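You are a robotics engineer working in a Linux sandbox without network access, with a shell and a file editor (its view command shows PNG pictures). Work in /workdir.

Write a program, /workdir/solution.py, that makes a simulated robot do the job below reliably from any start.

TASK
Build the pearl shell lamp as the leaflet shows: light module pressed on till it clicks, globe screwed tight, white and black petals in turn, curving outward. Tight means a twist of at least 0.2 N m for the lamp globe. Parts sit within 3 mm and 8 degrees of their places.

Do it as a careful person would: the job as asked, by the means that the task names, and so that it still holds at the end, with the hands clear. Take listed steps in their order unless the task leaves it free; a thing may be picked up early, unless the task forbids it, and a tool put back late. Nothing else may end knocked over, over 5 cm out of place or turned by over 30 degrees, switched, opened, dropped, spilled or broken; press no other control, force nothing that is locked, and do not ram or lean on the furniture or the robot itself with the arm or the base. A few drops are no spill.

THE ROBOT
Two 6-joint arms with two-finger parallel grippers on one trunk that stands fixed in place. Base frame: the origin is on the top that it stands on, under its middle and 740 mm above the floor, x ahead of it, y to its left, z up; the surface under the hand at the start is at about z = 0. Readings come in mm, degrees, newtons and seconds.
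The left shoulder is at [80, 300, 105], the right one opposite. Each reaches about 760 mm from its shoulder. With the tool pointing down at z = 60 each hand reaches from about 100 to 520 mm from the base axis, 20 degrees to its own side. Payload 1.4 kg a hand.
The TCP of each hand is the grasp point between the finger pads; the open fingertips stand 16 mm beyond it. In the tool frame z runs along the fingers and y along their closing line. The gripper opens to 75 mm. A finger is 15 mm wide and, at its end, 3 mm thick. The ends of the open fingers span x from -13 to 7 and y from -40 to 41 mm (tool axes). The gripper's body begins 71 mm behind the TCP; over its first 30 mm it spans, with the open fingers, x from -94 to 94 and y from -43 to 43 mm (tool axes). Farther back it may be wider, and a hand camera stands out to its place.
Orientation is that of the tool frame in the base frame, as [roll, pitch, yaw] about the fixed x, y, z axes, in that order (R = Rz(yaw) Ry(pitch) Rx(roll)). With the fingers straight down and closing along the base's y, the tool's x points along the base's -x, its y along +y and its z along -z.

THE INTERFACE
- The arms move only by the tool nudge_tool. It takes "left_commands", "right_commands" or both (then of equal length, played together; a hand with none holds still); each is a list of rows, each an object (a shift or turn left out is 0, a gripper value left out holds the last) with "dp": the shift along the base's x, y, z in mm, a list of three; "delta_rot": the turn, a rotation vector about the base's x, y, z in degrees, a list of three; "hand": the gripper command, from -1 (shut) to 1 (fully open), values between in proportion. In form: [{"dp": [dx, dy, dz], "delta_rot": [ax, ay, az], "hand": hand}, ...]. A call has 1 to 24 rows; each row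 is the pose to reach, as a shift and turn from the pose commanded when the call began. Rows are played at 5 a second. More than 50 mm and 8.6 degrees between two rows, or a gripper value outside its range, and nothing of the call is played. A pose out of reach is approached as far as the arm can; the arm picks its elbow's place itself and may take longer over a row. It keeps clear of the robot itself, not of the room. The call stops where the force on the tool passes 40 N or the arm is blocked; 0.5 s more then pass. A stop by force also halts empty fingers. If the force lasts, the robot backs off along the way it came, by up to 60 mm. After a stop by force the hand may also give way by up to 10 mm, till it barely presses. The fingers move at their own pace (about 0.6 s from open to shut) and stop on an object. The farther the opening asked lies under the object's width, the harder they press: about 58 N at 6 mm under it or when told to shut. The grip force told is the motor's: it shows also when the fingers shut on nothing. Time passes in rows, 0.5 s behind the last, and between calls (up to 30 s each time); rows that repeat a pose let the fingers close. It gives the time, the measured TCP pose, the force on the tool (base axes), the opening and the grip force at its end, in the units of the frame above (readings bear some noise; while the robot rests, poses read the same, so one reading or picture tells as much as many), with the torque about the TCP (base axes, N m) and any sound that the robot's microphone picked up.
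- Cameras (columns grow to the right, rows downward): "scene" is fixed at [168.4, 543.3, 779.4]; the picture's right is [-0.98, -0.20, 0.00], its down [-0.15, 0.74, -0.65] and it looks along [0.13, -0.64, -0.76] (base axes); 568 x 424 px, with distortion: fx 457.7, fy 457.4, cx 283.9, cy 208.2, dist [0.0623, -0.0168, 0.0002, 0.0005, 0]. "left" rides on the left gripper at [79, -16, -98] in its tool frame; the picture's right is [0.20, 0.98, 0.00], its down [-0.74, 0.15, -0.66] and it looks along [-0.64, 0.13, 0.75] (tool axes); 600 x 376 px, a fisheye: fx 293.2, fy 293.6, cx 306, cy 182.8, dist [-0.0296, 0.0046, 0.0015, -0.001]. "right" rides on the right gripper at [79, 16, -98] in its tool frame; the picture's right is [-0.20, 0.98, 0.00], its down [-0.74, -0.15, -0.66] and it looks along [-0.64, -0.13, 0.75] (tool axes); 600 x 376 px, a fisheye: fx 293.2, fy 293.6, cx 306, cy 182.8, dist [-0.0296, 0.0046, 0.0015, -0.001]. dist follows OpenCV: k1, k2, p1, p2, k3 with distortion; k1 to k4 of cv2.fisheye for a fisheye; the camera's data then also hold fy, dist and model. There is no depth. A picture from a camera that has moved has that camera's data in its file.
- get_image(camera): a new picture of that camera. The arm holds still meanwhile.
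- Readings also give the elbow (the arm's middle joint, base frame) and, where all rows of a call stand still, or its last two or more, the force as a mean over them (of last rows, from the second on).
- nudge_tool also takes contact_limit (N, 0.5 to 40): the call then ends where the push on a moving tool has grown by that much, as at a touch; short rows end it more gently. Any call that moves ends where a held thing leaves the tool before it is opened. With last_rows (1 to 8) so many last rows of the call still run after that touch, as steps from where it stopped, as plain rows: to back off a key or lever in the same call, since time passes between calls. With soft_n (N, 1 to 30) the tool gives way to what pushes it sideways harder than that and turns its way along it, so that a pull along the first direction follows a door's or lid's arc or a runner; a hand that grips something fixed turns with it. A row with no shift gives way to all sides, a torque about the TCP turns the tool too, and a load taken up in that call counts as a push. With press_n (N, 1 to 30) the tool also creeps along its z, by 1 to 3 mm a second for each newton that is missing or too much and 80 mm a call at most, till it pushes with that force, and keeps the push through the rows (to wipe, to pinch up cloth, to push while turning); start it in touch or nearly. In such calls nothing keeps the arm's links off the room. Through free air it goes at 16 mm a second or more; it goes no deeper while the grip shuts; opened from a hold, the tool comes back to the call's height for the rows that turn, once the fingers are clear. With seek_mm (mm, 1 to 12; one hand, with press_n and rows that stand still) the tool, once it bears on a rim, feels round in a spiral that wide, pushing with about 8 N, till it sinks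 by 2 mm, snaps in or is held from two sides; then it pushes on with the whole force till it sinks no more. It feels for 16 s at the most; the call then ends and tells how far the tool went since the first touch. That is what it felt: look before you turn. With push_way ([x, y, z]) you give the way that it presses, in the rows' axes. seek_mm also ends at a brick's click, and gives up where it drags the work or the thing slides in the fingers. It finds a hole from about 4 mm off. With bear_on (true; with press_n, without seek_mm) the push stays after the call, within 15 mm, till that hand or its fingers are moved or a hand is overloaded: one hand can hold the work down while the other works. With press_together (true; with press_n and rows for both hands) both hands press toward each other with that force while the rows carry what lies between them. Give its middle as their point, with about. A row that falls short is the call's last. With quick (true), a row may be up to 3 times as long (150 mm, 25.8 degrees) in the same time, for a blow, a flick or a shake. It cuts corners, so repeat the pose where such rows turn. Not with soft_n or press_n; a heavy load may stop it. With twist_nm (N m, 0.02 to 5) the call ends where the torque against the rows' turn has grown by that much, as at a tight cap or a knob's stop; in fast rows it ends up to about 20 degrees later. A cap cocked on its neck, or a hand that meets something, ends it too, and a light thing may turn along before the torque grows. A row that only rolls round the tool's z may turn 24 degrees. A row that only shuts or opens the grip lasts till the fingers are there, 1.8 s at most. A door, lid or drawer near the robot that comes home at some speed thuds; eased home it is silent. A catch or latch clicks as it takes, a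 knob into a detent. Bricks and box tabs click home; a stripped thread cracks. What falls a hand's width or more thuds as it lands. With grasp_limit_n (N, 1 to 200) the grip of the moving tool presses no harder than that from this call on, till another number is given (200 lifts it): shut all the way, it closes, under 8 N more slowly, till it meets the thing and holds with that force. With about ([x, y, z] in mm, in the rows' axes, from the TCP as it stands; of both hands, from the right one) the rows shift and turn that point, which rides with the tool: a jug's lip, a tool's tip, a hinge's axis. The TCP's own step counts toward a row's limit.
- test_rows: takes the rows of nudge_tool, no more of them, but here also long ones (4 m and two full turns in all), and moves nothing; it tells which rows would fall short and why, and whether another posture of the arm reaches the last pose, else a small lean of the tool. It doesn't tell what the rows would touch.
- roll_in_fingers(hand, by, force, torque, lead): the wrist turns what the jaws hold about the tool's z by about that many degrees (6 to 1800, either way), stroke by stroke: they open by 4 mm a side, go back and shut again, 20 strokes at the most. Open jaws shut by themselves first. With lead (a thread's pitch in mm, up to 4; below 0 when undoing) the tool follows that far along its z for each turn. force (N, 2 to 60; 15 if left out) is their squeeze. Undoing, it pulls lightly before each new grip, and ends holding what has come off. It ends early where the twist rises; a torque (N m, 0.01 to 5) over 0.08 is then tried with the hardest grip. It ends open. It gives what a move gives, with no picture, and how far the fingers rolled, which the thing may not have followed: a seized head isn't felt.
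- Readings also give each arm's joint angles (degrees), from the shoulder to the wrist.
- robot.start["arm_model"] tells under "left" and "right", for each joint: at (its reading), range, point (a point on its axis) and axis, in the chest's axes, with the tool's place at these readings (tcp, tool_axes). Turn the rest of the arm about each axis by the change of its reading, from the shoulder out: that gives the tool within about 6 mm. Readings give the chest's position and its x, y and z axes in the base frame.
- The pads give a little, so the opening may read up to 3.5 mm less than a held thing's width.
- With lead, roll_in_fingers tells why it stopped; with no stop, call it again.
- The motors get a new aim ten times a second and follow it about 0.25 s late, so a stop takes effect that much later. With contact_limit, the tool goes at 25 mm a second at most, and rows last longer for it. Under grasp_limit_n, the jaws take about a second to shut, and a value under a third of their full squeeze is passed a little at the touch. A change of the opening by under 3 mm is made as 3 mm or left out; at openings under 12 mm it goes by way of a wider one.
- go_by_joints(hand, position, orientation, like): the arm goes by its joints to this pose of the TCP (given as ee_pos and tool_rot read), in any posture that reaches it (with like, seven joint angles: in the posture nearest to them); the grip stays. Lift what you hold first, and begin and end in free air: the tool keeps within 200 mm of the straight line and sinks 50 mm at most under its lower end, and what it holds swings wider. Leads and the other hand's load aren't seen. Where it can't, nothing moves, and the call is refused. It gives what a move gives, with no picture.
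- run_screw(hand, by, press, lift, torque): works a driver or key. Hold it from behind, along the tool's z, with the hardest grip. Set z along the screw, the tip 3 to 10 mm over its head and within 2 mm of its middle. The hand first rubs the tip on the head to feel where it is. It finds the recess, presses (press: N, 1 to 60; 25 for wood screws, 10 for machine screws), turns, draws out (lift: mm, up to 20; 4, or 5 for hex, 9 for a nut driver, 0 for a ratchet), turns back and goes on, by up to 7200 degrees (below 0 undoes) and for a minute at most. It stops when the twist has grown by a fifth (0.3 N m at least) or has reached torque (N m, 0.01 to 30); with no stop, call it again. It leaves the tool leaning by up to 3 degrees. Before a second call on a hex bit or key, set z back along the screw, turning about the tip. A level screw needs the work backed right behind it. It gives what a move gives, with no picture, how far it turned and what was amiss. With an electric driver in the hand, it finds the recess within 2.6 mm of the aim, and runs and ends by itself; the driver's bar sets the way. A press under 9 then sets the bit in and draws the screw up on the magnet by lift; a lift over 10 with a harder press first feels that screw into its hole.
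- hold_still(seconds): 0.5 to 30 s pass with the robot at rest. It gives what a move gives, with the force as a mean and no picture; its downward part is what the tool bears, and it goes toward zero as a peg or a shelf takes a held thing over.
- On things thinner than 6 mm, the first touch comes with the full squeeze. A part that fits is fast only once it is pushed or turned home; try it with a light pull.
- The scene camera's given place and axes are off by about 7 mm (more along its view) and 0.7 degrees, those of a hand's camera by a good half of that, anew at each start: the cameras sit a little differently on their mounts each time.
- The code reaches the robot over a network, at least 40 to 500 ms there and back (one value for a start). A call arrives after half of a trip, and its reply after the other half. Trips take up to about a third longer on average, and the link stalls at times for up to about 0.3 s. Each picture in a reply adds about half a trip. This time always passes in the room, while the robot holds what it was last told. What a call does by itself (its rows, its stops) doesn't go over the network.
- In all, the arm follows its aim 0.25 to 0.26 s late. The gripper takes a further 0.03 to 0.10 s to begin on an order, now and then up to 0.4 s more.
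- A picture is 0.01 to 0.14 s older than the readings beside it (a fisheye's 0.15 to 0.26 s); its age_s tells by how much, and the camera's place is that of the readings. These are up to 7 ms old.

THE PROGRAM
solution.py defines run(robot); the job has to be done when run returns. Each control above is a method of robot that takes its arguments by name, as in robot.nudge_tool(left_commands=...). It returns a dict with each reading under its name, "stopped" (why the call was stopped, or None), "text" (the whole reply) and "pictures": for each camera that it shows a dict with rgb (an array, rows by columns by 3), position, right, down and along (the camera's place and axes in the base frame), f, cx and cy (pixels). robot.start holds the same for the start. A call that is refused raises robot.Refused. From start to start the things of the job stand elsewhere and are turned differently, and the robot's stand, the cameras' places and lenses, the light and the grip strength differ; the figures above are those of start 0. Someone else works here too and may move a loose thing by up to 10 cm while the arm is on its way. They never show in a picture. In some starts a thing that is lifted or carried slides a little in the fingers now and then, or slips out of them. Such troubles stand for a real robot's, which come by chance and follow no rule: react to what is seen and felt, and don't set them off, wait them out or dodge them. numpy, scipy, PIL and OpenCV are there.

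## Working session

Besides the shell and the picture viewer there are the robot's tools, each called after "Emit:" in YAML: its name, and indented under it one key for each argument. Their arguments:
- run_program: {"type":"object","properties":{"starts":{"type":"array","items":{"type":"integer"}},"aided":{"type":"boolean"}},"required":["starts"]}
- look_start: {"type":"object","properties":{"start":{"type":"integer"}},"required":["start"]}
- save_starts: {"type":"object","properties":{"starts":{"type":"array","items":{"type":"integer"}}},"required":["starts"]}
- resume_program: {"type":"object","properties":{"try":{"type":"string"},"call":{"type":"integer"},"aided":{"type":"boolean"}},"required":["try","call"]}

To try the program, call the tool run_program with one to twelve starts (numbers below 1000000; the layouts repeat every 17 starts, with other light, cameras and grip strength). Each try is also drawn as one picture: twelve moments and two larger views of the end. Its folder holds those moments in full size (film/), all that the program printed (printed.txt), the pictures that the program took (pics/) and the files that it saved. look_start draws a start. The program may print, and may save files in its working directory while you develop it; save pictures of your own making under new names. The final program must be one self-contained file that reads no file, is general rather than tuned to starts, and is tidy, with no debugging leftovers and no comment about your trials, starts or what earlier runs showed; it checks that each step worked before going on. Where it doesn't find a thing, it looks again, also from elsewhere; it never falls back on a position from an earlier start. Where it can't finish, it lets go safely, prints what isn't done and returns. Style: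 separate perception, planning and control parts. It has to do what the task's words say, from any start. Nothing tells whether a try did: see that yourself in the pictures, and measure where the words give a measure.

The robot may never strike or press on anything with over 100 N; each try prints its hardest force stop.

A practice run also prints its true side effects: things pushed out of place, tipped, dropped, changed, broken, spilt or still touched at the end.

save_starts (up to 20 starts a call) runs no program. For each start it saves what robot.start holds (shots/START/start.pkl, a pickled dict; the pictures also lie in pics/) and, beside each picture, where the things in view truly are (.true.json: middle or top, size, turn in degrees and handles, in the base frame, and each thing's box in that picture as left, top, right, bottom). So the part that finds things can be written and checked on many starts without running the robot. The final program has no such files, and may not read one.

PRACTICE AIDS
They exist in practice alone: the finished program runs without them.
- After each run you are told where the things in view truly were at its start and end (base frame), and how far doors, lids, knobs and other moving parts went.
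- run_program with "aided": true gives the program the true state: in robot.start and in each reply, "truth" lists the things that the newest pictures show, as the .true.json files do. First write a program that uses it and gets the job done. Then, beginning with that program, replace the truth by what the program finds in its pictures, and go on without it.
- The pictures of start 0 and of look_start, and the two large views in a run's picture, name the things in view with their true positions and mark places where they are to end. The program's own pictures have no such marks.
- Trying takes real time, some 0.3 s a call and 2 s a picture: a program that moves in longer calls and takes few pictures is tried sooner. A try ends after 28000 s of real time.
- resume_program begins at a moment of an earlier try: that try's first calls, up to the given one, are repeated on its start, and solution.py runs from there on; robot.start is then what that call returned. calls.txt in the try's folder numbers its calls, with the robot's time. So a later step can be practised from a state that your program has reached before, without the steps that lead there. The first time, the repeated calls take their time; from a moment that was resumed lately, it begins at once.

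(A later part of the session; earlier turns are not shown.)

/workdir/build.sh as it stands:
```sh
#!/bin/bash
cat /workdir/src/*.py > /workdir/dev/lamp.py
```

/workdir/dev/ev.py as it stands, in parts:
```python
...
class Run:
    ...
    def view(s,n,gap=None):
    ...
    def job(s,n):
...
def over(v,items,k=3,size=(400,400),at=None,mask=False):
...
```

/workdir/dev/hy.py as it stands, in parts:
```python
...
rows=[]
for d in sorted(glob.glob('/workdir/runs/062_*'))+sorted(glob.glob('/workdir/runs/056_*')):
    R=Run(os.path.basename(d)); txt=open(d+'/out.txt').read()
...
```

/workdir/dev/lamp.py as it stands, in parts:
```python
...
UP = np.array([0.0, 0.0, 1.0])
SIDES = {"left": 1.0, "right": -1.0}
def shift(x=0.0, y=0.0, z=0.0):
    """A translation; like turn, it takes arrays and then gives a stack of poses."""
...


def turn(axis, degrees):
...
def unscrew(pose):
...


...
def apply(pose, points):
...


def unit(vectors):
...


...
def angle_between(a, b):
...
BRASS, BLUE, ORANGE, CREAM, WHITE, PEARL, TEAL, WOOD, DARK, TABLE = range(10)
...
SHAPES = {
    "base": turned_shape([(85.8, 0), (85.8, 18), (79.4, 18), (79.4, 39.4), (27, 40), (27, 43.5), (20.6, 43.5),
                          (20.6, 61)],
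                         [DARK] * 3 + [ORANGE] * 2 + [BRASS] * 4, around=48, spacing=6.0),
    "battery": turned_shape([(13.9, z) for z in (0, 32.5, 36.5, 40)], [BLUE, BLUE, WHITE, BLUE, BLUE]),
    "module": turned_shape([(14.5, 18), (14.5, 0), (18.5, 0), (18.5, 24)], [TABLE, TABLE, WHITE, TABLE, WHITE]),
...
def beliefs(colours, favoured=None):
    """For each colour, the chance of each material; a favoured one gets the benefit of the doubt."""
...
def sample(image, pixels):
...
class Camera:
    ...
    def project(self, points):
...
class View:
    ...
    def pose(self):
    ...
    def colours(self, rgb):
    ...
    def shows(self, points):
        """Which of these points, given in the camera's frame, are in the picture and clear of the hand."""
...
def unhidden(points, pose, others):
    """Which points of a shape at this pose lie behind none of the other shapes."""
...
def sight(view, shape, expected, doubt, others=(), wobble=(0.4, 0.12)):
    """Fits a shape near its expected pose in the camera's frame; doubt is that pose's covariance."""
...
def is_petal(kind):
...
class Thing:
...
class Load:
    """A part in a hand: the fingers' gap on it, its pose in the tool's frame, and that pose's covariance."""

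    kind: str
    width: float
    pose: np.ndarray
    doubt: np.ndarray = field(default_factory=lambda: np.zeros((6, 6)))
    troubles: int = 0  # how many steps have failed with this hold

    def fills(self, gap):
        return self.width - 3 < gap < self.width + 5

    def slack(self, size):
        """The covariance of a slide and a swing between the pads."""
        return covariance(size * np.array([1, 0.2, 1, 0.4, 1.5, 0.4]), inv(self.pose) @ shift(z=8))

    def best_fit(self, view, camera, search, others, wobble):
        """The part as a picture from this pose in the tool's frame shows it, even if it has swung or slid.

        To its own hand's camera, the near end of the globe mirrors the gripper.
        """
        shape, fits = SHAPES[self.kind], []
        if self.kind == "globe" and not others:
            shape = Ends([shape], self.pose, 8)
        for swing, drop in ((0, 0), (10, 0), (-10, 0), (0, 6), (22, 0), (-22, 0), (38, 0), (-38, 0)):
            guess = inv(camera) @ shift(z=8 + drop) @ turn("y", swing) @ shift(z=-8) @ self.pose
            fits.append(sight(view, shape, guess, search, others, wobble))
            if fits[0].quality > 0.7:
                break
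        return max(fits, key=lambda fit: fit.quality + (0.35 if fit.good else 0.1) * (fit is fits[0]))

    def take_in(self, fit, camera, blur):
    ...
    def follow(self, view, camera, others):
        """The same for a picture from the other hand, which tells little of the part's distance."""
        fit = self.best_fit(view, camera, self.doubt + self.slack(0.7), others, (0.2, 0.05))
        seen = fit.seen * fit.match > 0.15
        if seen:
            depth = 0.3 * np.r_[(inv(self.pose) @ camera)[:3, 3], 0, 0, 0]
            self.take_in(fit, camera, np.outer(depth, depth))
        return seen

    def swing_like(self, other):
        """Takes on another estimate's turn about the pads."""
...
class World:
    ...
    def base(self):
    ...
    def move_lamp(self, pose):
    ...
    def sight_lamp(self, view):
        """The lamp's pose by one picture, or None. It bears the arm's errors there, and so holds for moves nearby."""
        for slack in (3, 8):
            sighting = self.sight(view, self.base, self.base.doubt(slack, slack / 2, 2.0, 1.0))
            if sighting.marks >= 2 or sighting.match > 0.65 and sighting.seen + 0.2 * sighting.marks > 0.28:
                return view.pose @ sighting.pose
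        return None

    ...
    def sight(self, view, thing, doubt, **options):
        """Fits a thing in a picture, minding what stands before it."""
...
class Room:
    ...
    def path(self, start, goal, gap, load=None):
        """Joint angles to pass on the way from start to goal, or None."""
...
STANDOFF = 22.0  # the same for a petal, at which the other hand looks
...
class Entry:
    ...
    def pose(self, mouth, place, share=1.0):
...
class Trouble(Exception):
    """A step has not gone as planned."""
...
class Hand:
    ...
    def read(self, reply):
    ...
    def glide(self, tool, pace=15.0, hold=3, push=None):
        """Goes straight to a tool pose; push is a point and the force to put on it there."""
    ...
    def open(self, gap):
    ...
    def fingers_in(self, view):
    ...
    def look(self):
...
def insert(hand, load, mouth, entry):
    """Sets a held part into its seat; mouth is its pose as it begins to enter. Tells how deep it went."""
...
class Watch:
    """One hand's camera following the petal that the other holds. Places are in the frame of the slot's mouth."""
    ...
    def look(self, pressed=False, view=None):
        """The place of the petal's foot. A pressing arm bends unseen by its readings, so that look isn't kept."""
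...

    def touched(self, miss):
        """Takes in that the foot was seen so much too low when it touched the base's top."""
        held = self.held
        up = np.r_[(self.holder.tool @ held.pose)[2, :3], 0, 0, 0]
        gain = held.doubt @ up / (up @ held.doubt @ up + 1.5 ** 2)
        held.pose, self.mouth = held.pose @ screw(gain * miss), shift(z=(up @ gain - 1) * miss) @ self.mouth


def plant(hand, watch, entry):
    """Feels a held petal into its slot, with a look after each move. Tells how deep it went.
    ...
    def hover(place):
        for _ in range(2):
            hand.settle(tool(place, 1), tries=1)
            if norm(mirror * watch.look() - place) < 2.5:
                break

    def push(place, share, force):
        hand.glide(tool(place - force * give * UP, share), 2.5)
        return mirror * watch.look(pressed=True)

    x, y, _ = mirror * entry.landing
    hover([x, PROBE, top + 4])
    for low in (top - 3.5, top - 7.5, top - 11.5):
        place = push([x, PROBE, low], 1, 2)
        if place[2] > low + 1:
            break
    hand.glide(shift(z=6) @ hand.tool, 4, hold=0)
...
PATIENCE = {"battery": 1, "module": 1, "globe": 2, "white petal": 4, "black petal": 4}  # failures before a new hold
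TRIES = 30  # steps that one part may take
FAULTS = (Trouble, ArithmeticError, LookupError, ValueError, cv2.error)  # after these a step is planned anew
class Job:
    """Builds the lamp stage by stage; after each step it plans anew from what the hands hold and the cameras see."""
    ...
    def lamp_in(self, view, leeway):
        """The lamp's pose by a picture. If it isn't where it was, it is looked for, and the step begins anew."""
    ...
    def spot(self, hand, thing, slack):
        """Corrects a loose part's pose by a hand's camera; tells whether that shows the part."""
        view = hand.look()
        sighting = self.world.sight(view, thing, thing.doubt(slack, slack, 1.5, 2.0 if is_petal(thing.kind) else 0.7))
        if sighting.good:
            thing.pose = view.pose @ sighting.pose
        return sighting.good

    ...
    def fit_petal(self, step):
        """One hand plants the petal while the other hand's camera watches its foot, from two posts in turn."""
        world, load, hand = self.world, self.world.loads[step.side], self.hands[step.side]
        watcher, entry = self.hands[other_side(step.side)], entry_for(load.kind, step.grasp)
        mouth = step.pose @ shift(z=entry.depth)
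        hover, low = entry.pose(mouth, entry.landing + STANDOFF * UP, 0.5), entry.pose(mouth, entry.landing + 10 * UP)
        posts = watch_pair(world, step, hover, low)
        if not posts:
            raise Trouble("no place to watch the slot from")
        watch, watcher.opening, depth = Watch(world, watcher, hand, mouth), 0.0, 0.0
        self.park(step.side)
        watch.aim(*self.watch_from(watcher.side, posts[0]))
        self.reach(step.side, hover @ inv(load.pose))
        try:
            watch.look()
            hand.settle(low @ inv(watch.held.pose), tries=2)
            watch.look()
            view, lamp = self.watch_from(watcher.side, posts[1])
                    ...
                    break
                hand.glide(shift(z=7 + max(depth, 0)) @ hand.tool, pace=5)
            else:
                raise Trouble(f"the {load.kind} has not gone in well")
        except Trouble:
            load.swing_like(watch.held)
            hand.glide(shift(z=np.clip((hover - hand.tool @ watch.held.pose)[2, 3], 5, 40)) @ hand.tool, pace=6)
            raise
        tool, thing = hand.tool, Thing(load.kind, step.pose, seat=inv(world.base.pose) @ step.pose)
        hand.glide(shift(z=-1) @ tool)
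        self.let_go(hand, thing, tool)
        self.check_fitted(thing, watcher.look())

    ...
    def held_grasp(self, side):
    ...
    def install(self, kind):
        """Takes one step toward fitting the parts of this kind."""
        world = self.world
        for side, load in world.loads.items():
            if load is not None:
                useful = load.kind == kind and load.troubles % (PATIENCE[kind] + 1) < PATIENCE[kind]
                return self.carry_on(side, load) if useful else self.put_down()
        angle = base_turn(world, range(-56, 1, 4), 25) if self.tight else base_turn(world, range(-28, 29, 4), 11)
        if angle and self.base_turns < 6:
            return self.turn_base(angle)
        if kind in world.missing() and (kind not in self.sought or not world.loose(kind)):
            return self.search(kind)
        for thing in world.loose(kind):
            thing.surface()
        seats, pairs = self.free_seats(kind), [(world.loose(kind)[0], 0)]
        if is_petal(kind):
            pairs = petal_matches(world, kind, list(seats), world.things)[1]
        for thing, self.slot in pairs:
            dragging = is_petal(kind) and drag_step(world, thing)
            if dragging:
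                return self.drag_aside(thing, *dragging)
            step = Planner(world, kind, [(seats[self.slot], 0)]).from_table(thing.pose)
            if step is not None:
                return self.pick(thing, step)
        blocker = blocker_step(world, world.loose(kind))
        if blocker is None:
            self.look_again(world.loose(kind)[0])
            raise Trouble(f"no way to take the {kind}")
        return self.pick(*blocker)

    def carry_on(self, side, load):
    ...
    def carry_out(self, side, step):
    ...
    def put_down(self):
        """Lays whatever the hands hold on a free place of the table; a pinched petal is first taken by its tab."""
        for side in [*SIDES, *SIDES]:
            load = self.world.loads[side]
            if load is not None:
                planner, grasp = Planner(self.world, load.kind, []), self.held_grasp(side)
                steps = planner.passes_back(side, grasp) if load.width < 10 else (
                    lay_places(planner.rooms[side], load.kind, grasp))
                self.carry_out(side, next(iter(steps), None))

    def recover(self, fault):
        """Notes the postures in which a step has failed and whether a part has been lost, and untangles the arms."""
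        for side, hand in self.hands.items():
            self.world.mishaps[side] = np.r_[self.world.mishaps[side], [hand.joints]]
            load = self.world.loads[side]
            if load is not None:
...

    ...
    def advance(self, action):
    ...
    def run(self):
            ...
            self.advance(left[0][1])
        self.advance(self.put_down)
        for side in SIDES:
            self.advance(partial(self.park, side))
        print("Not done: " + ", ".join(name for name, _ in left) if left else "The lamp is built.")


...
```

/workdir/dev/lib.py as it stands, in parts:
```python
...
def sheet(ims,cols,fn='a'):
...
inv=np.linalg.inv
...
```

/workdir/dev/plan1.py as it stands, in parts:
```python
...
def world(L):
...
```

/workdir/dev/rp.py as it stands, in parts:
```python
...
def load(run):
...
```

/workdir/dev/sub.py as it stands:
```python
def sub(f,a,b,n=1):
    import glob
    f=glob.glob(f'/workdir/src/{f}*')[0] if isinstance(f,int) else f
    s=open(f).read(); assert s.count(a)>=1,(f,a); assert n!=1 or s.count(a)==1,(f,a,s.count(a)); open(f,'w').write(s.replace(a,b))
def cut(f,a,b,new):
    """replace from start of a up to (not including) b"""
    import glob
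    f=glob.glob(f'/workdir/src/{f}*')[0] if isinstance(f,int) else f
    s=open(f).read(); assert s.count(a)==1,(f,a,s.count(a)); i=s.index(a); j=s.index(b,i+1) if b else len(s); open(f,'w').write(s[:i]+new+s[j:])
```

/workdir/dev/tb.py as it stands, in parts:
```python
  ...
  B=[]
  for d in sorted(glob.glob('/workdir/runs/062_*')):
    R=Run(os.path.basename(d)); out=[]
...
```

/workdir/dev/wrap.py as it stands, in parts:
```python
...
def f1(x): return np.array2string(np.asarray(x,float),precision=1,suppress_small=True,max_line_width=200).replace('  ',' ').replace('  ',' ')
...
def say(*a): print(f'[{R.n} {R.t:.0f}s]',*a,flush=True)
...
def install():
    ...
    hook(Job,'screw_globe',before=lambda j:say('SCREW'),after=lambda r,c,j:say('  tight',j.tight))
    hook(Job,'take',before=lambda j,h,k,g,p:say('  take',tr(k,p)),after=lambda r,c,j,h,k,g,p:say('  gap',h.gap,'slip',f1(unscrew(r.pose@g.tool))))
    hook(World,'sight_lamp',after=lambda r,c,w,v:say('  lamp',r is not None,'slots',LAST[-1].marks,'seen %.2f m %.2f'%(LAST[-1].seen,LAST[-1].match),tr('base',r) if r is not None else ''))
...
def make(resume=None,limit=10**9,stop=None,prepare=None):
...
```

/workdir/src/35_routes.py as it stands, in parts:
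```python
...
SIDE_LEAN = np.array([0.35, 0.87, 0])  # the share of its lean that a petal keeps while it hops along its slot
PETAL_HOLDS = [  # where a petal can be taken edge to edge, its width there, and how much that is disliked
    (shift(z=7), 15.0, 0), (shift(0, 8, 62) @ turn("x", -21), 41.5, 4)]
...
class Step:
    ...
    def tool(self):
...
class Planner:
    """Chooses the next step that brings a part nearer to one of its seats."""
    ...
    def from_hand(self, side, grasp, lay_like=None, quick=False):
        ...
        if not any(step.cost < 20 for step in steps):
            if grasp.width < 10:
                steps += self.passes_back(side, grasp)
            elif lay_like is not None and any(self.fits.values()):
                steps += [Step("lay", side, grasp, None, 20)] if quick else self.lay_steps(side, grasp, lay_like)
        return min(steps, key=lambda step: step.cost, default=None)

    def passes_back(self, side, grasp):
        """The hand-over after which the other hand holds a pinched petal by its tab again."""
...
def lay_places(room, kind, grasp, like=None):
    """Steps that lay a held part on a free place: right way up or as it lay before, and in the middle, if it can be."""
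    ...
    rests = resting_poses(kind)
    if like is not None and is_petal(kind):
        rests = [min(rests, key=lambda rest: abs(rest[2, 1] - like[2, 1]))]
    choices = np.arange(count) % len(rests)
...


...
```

```bash
cd /workdir; cat > /tmp/e3.py <<'E'
import sys; sys.path.insert(0,'/workdir/dev')
from sub import *
sub(25,"""        return max(fits, key=lambda fit: fit.quality + (0.35 if fit.good else 0.1) * (fit is fits[0]))
""","""        best = max(fits, key=lambda fit: fit.quality)
        return best if best.quality > max(fits[0].quality + (0.35 if fits[0].good else 0.2), 0.6) else fits[0]
""")
sub(25,'''        """The same for a picture from the other hand, which tells little of the part's distance."""
        fit = self.best_fit(view, camera, self.doubt + self.slack(0.7), others, (0.2, 0.05))
''','''        """The same for a petal in a picture from the other hand, which tells little of its distance."""
        search, wobble = self.doubt + self.slack(0.7), (0.2, 0.05)
        fit = self.best_fit(view, camera, search, others, wobble)
        move = stray_tab(view, fit.pose, others)
        if move is not None:
            fit = sight(view, SHAPES[self.kind], shift(*move) @ fit.pose, inv(inv(search) + np.eye(6) / 4), others, wobble)
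''')
s=open('/workdir/src/20_vision.py').read()
s+='''

def stray_tab(view, pose, others):
    """If a petal's brass tab clearly shows beside the place where this pose puts it, the shift there; else None."""
    points = np.array(list(itertools.product((-5, 0, 5), (0,), (2, 5, 8, 11, 14))), float)
    points = apply(pose, points[unhidden(points, pose, others) & view.shows(apply(pose, points))])
    if len(points) < 8:
        return None
    moves = 1.5 * np.array(list(itertools.product(range(-13, 14), range(-13, 14), (0,))))
    moves -= np.outer(moves @ unit(pose[:3, 3]), unit(pose[:3, 3]))
    brass = beliefs(view.colours(sample(view.rgb, view.camera.project(points + moves[:, None]))))[..., BRASS].mean(1)
    best = np.argmax(brass * np.exp(-(norm(moves, axis=1) / 25) ** 2))
    return moves[best] if brass[len(moves) // 2] < 0.15 and brass[best] > 0.55 else None
'''
open('/workdir/src/20_vision.py','w').write(s)
E
python3 /tmp/e3.py; ./build.sh; cat > dev/tc.py <<'E'
from ev import *
import lamp
got=[]; f=lamp.stray_tab
def g(*a): r=f(*a); got.append(r); return r
lamp.stray_tab=g; ims=[]; ch=[]
for d in sorted(glob.glob('/workdir/runs/062_*'))+sorted(glob.glob('/workdir/runs/056_*')):
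    R=Run(os.path.basename(d))
    for e in R.ev:
        if not e.get('follow'): continue
        v=R.view(e['n']); l=copy.copy(e['before']); ok=l.follow(v,e['camera'],e['others']); S=SHAPES[l.kind]; C=inv(e['camera'])
        if got[-1] is not None:
            im=over(v,[(S,C@l.pose,(255,0,0)),(S,C@e['before'].pose,(0,255,0))],2.5,(300,300),at=v.camera.project(apply(C@l.pose,[0,0,25.]))); cv2.putText(im,f"{d[-3:]}:{e['n']} {ok}",(4,16),0,.55,(255,255,0),2); ims.append(im)
print(len(got),len(ims)); lib.sheet(ims[:20],5)
E
time dev/py tc.py 2>&1 | tail
```

```text
2700 11
real	2m19.547s
user	2m19.244s
sys	0m1.712s
```

View /workdir/view/a.png

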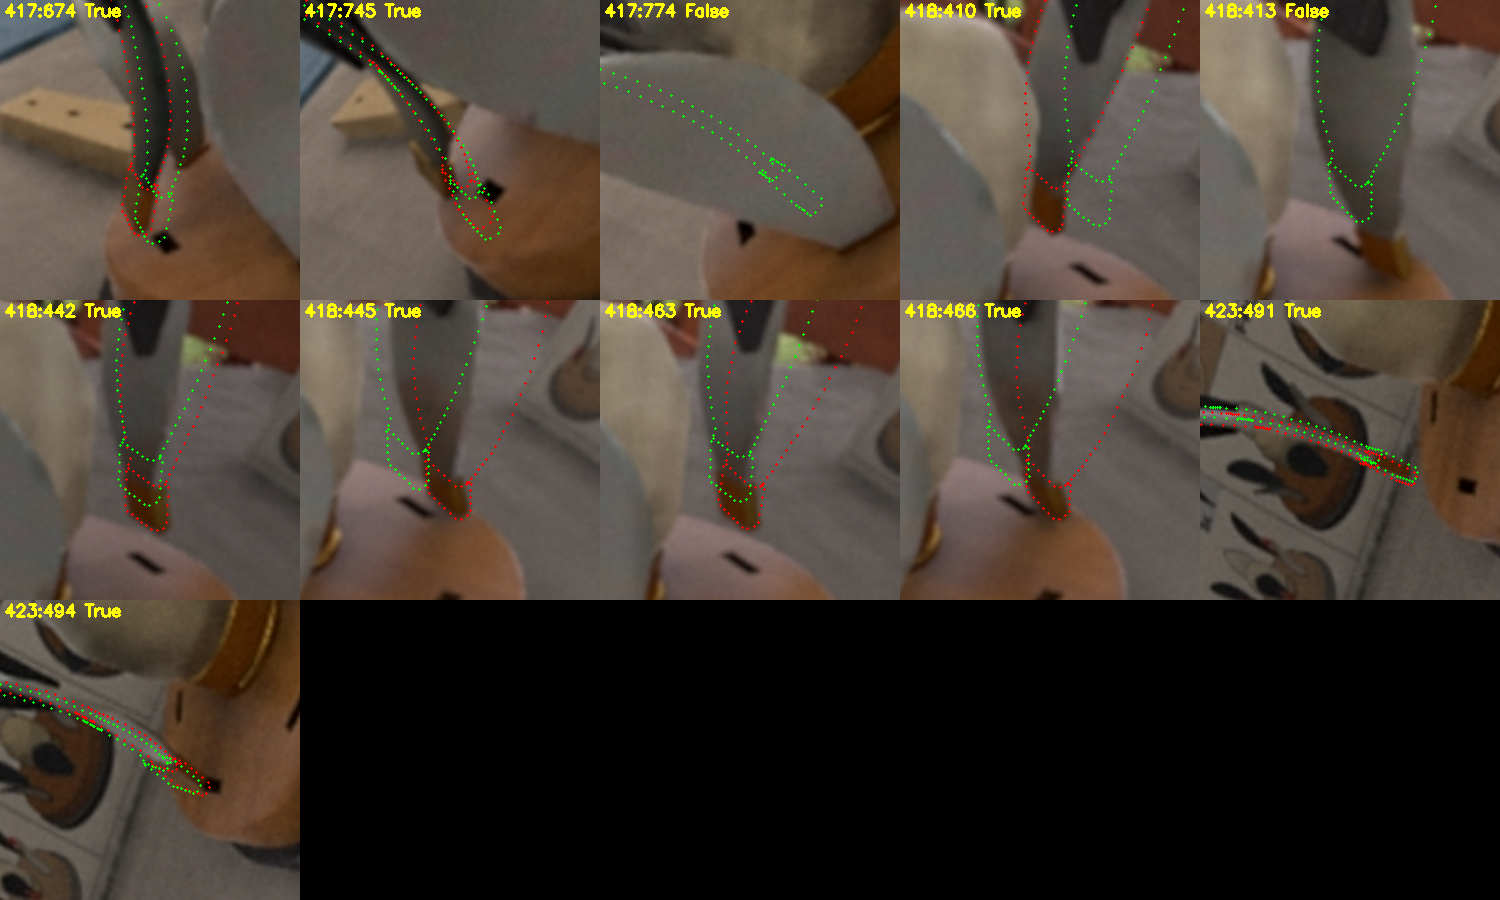

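```bash
cd /workdir; cat > dev/ho.py <<'E'
from ev import *
R=Run('062_start415'); ims=[]
for ck in (607,624,638):
    j=R.job(ck); W=j.world; load=W.loads['right']
    n=[m for m in range(ck+1,ck+16) if R.log[m][0]=='get_image' and R.log[m][1]['camera']=='left'][0]
    m=n
    while 'right_ee_pos' not in R.log[m][2]: m-=1
    g=j.hands['right']; g.read(R.log[m][2]); v=R.view(n); S=SHAPES[load.kind]; cam=inv(g.tool)@v.pose
    doubt=Thing(load.kind,g.tool@load.pose).doubt(3,1.5,3,1.5); F=[]
    for swing,drop in ((0,0),(10,0),(-10,0),(0,6),(22,0),(-22,0),(38,0),(-38,0)):
        F.append(sight(v,S,inv(cam)@shift(z=8+drop)@turn('y',swing)@shift(z=-8)@load.pose,doubt,g.fingers_in(v),(.4,.12)))
    print(n,[(round(f.quality,2),round(f.seen,2)) for f in F], f1(unscrew(inv(load.pose))))
    im=over(v,[(S,F[0].pose,(255,0,0)),(S,inv(cam)@load.pose,(0,255,0)),(S,max(F,key=lambda f:f.quality).pose,(0,0,255))],1,(600,376)); ims.append(im)
print(f1(unscrew(inv(R.job(551).world.loads['right'].pose))))
lib.sheet(ims,2)
E
dev/py ho.py 2>&1 | tail
```

```text
616 [(np.float64(0.08), np.float64(0.56)), (np.float64(0.06), np.float64(0.55)), (np.float64(0.07), np.float64(0.51)), (np.float64(0.08), np.float64(0.55)), (np.float64(0.04), np.float64(0.53)), (np.float64(0.0), np.float64(0.47)), (np.float64(0.07), np.float64(0.52)), (np.float64(0.05), np.float64(0.4))] [ 8.1 83.8 1.6 154.9 6.2 19.1]
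630 [(np.float64(0.11), np.float64(0.62)), (np.float64(0.23), np.float64(0.65)), (np.float64(0.05), np.float64(0.6)), (np.float64(0.15), np.float64(0.66)), (np.float64(0.03), np.float64(0.62)), (np.float64(0.08), np.float64(0.58)), (np.float64(0.34), np.float64(0.6)), (np.float64(0.07), np.float64(0.55))] [ 8.1 83.8 1.6 154.9 6.2 19.1]
644 [(np.float64(0.0), np.float64(0.66)), (np.float64(0.0), np.float64(0.66)), (np.float64(0.02), np.float64(0.63)), (np.float64(0.0), np.float64(0.7)), (np.float64(0.0), np.float64(0.67)), (np.float64(0.02), np.float64(0.66)), (np.float64(0.05), np.float64(0.65)), (np.float64(0.0), np.float64(0.64))] [ 8.1 83.8 1.6 154.9 6.2 19.1]
[ 20.8 79. 9.8 144.9 12.4 59.3]
```

View /workdir/view/a.png

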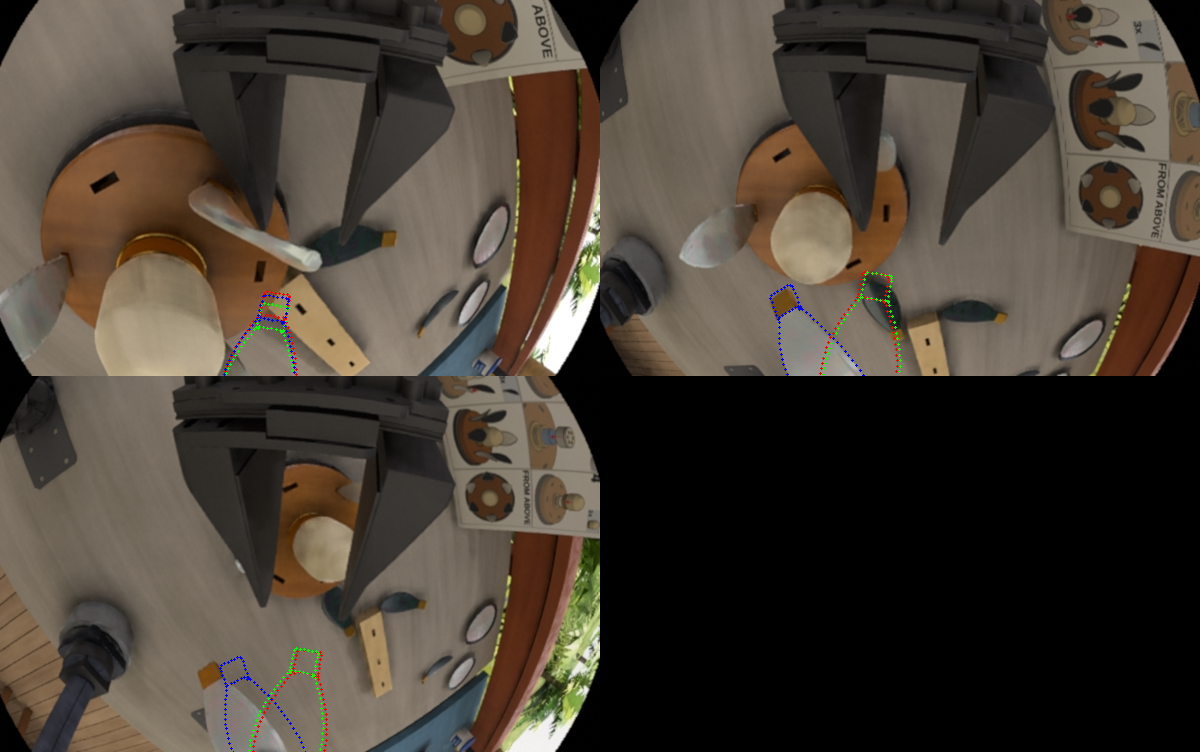

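```bash
cd /workdir; cat > /tmp/e4.py <<'E'
import sys; sys.path.insert(0,'/workdir/dev')
from sub import *
sub(25,"""            fit = sight(view, SHAPES[self.kind], shift(*move) @ fit.pose, inv(inv(search) + np.eye(6) / 4), others, wobble)
""","""            near = inv(inv(search) + np.eye(6) / 4)
            fit = sight(view, SHAPES[self.kind], shift(*move) @ fit.pose, near, others, wobble)
""")
sub(25,"""    troubles: int = 0  # how many steps have failed with this hold
""","""    troubles: int = 0  # how many steps have failed with this hold
    astray: bool = False  # whether the other hand has looked for it in vain
""")
sub(25,"""            if sighting.marks >= 2 or sighting.match > 0.65 and sighting.seen + 0.2 * sighting.marks > 0.28:
""","""            enough = 0.2 if sighting.match > 0.78 else 0.28 - 0.2 * sighting.marks
            if sighting.marks >= 2 or sighting.match > 0.65 and sighting.seen > min(enough, 0.28 - 0.2 * sighting.marks):
""")
sub(25,"""            enough = 0.2 if sighting.match > 0.78 else 0.28 - 0.2 * sighting.marks
            if sighting.marks >= 2 or sighting.match > 0.65 and sighting.seen > min(enough, 0.28 - 0.2 * sighting.marks):
""","""            enough = 0.2 if sighting.match > 0.78 else 0.28
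            if sighting.marks >= 2 or sighting.match > 0.65 and sighting.seen + 0.2 * sighting.marks > enough:
""")
sub(35,"""    if like is not None and is_petal(kind):
        rests =""","""    if grasp.width < 10:
        rests = [PETAL_ON_END]
    elif like is not None and is_petal(kind):
        rests =""")
sub(35,"""PETAL_HOLDS = [""","""PETAL_ON_END = shift(0, 50, 4) @ turn("x", 50)  # how a petal is set down by a hand that pinches its blade
PETAL_HOLDS = [""")
sub(40,'''    def touched(self, miss):''','''    def lift(self, height):
        """Draws the petal straight up till its foot is so high, going by the arm's readings."""
        foot = inv(self.mouth) @ self.holder.tool @ self.held.pose
        self.holder.glide(shift(z=np.clip(height - foot[2, 3], 5, 45)) @ self.holder.tool, pace=5)

    def touched(self, miss):''')
cut(50,"""            for _ in range(2):
                depth = plant(""","""        tool, thing = hand.tool, Thing(load.kind, step.pose""","""            for _ in range(2):
                if plant(hand, watch, entry) > entry.depth - 4:
                    break
                watch.lift(14)
                moved = inv(lamp) @ self.lamp_in(watcher.look(), 14)
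                if norm(unscrew(moved)) > 2.5:
                    world.move_lamp(world.base.pose @ moved)
                    raise Trouble("the lamp has moved")
            else:
                raise Trouble(f"the {load.kind} has not gone in well")
        except Trouble:
            load.swing_like(watch.held)
            watch.lift(STANDOFF)
            raise
""")
sub(50,"watch, watcher.opening, depth = Watch(world, watcher, hand, mouth), 0.0, 0.0","watch, watcher.opening = Watch(world, watcher, hand, mouth), 0.0")
sub(50,"""        if sighting.good:
            expected, pose""","""        load.astray = not sighting.good
        if sighting.good:
            expected, pose""")
sub(50,"""                useful = load.kind == kind and load.troubles % (PATIENCE[kind] + 1) < PATIENCE[kind]
                return self.carry_on(side, load) if useful else self.put_down()
""","""                useful = load.kind == kind and load.troubles % (PATIENCE[kind] + 1) < PATIENCE[kind]
                return self.carry_on(side, load) if useful and not load.astray else self.put_down()
""")
cut(50,'''        """Lays whatever the hands hold''',"    def recover(",'''        """Lays whatever the hands hold on a free place; a pinched petal is first taken by its tab, if it can be."""
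        for side in [*SIDES, *SIDES]:
            load = self.world.loads[side]
            if load is not None:
                planner, grasp = Planner(self.world, load.kind, []), self.held_grasp(side)
                passes = planner.passes_back(side, grasp) if load.width < 10 and not load.astray else []
                lays = lay_places(planner.rooms[side], load.kind, grasp)
                self.carry_out(side, next(itertools.chain(passes, lays), None))

''')
sub(50,"""        self.advance(self.put_down)
        for side in SIDES:
            self.advance(partial(self.park, side))
""","""        for action in [self.put_down] * 3 + [partial(self.park, side) for side in SIDES]:
            self.advance(action)
""")
sub(50,"TRIES = 30 ","TRIES = 40 ")
E
python3 /tmp/e4.py; ./build.sh; cat > dev/t1.py <<'E'
from ev import *
for run,ck in (('062_start415',551),('062_start415',638),('062_start417',649),('062_start416',720),('062_start418',340)):
    j=Run(run).job(ck); W=j.world; side=[s for s in SIDES if W.loads[s]][0]; load=W.loads[side]
    p=Planner(W,load.kind,[]); g=j.held_grasp(side); t=time.time(); s=next(lay_places(p.rooms[side],load.kind,g),None)
    print(run,ck,s and (f1(s.pose[:3,3]),f1(s.tool[:3,3]),'%.0f'%angle_between(s.tool[:3,2],-UP),round(s.cost,1)),'%.1f'%(time.time()-t))
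E
dev/py t1.py 2>&1 | tail
```

```text
062_start415 551 ('[440.2 43.1 4. ]', '[401. 10. 68.3]', '50', np.float64(1.6)) 0.1
062_start415 638 ('[416.9 -10.5 4. ]', '[365.8 -21.2 70.1]', '30', np.float64(1.3)) 0.1
062_start417 649 ('[296.6 5.7 4. ]', '[250.5 -10.4 62.1]', '61', np.float64(2.0)) 0.1
062_start416 720 None 0.4
062_start418 340 ('[296.6 5.7 4. ]', '[247.9 6.6 61.4]', '64', np.float64(2.4)) 0.1
```

```bash
cd /workdir; cat > /tmp/e5.py <<'E'
import sys; sys.path.insert(0,'/workdir/dev')
from sub import *
sub(35,"        rests = [PETAL_ON_END]\n","        rests = PETAL_ON_END @ turn(\"y\", np.array([0.0, 30, -30]))\n")
E
python3 /tmp/e5.py; ./build.sh; dev/py t1.py 2>&1 | tail -5; cat >> dev/wrap.py <<'E'
def astray(job,angle=50):
    """the first pinched petal's pose is spoilt"""
    f=Job.fit_petal; todo=[1]
    def g(j,step):
        if not todo: return f(j,step)
        todo.pop(); l=j.world.loads[step.side]; s=np.sign(-step.grasp.tool[0,2]*step.grasp.tool[1,1]+1e-6)
        l.pose=shift(z=8)@turn('y',angle*s)@shift(z=-8)@l.pose; l.troubles=3; say('SPOILT'); raise Trouble('spoilt')
    Job.fit_petal=g
E
sed -i "s/hook(Job,'take',before=lambda j,h,k,g,p:say('  take',tr(k,p))/hook(Job,'take',before=lambda j,h,k,g,p:say('  take','ASTRAY'*any(l and l.astray for l in j.world.loads.values()),tr(k,p))/" dev/wrap.py
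cat > solution.py <<'E'
import sys,os; sys.path.insert(0,'/workdir/dev'); import wrap
n=int(os.getcwd().split('start')[-1])
run=wrap.make(limit=1700,prepare=wrap.astray if n in (427,430) else None)
E
cp dev/lamp.py versions/063.py
```

```text
062_start415 551 ('[440.2 43.1 4. ]', '[401. 10. 68.3]', '50', np.float64(1.6)) 0.1
062_start415 638 ('[440.2 43.1 4. ]', '[402.8 6.7 70.1]', '30', np.float64(1.1)) 0.1
062_start417 649 ('[298.1 33.3 4. ]', '[259. 3.9 62.1]', '61', np.float64(1.9)) 0.1
062_start416 720 ('[296.6 5.7 4. ]', '[249.5 28.7 57.4]', '59', np.float64(1.9)) 0.3
062_start418 340 ('[298.1 33.3 4. ]', '[251.4 19.4 61.4]', '64', np.float64(2.3)) 0.1
```

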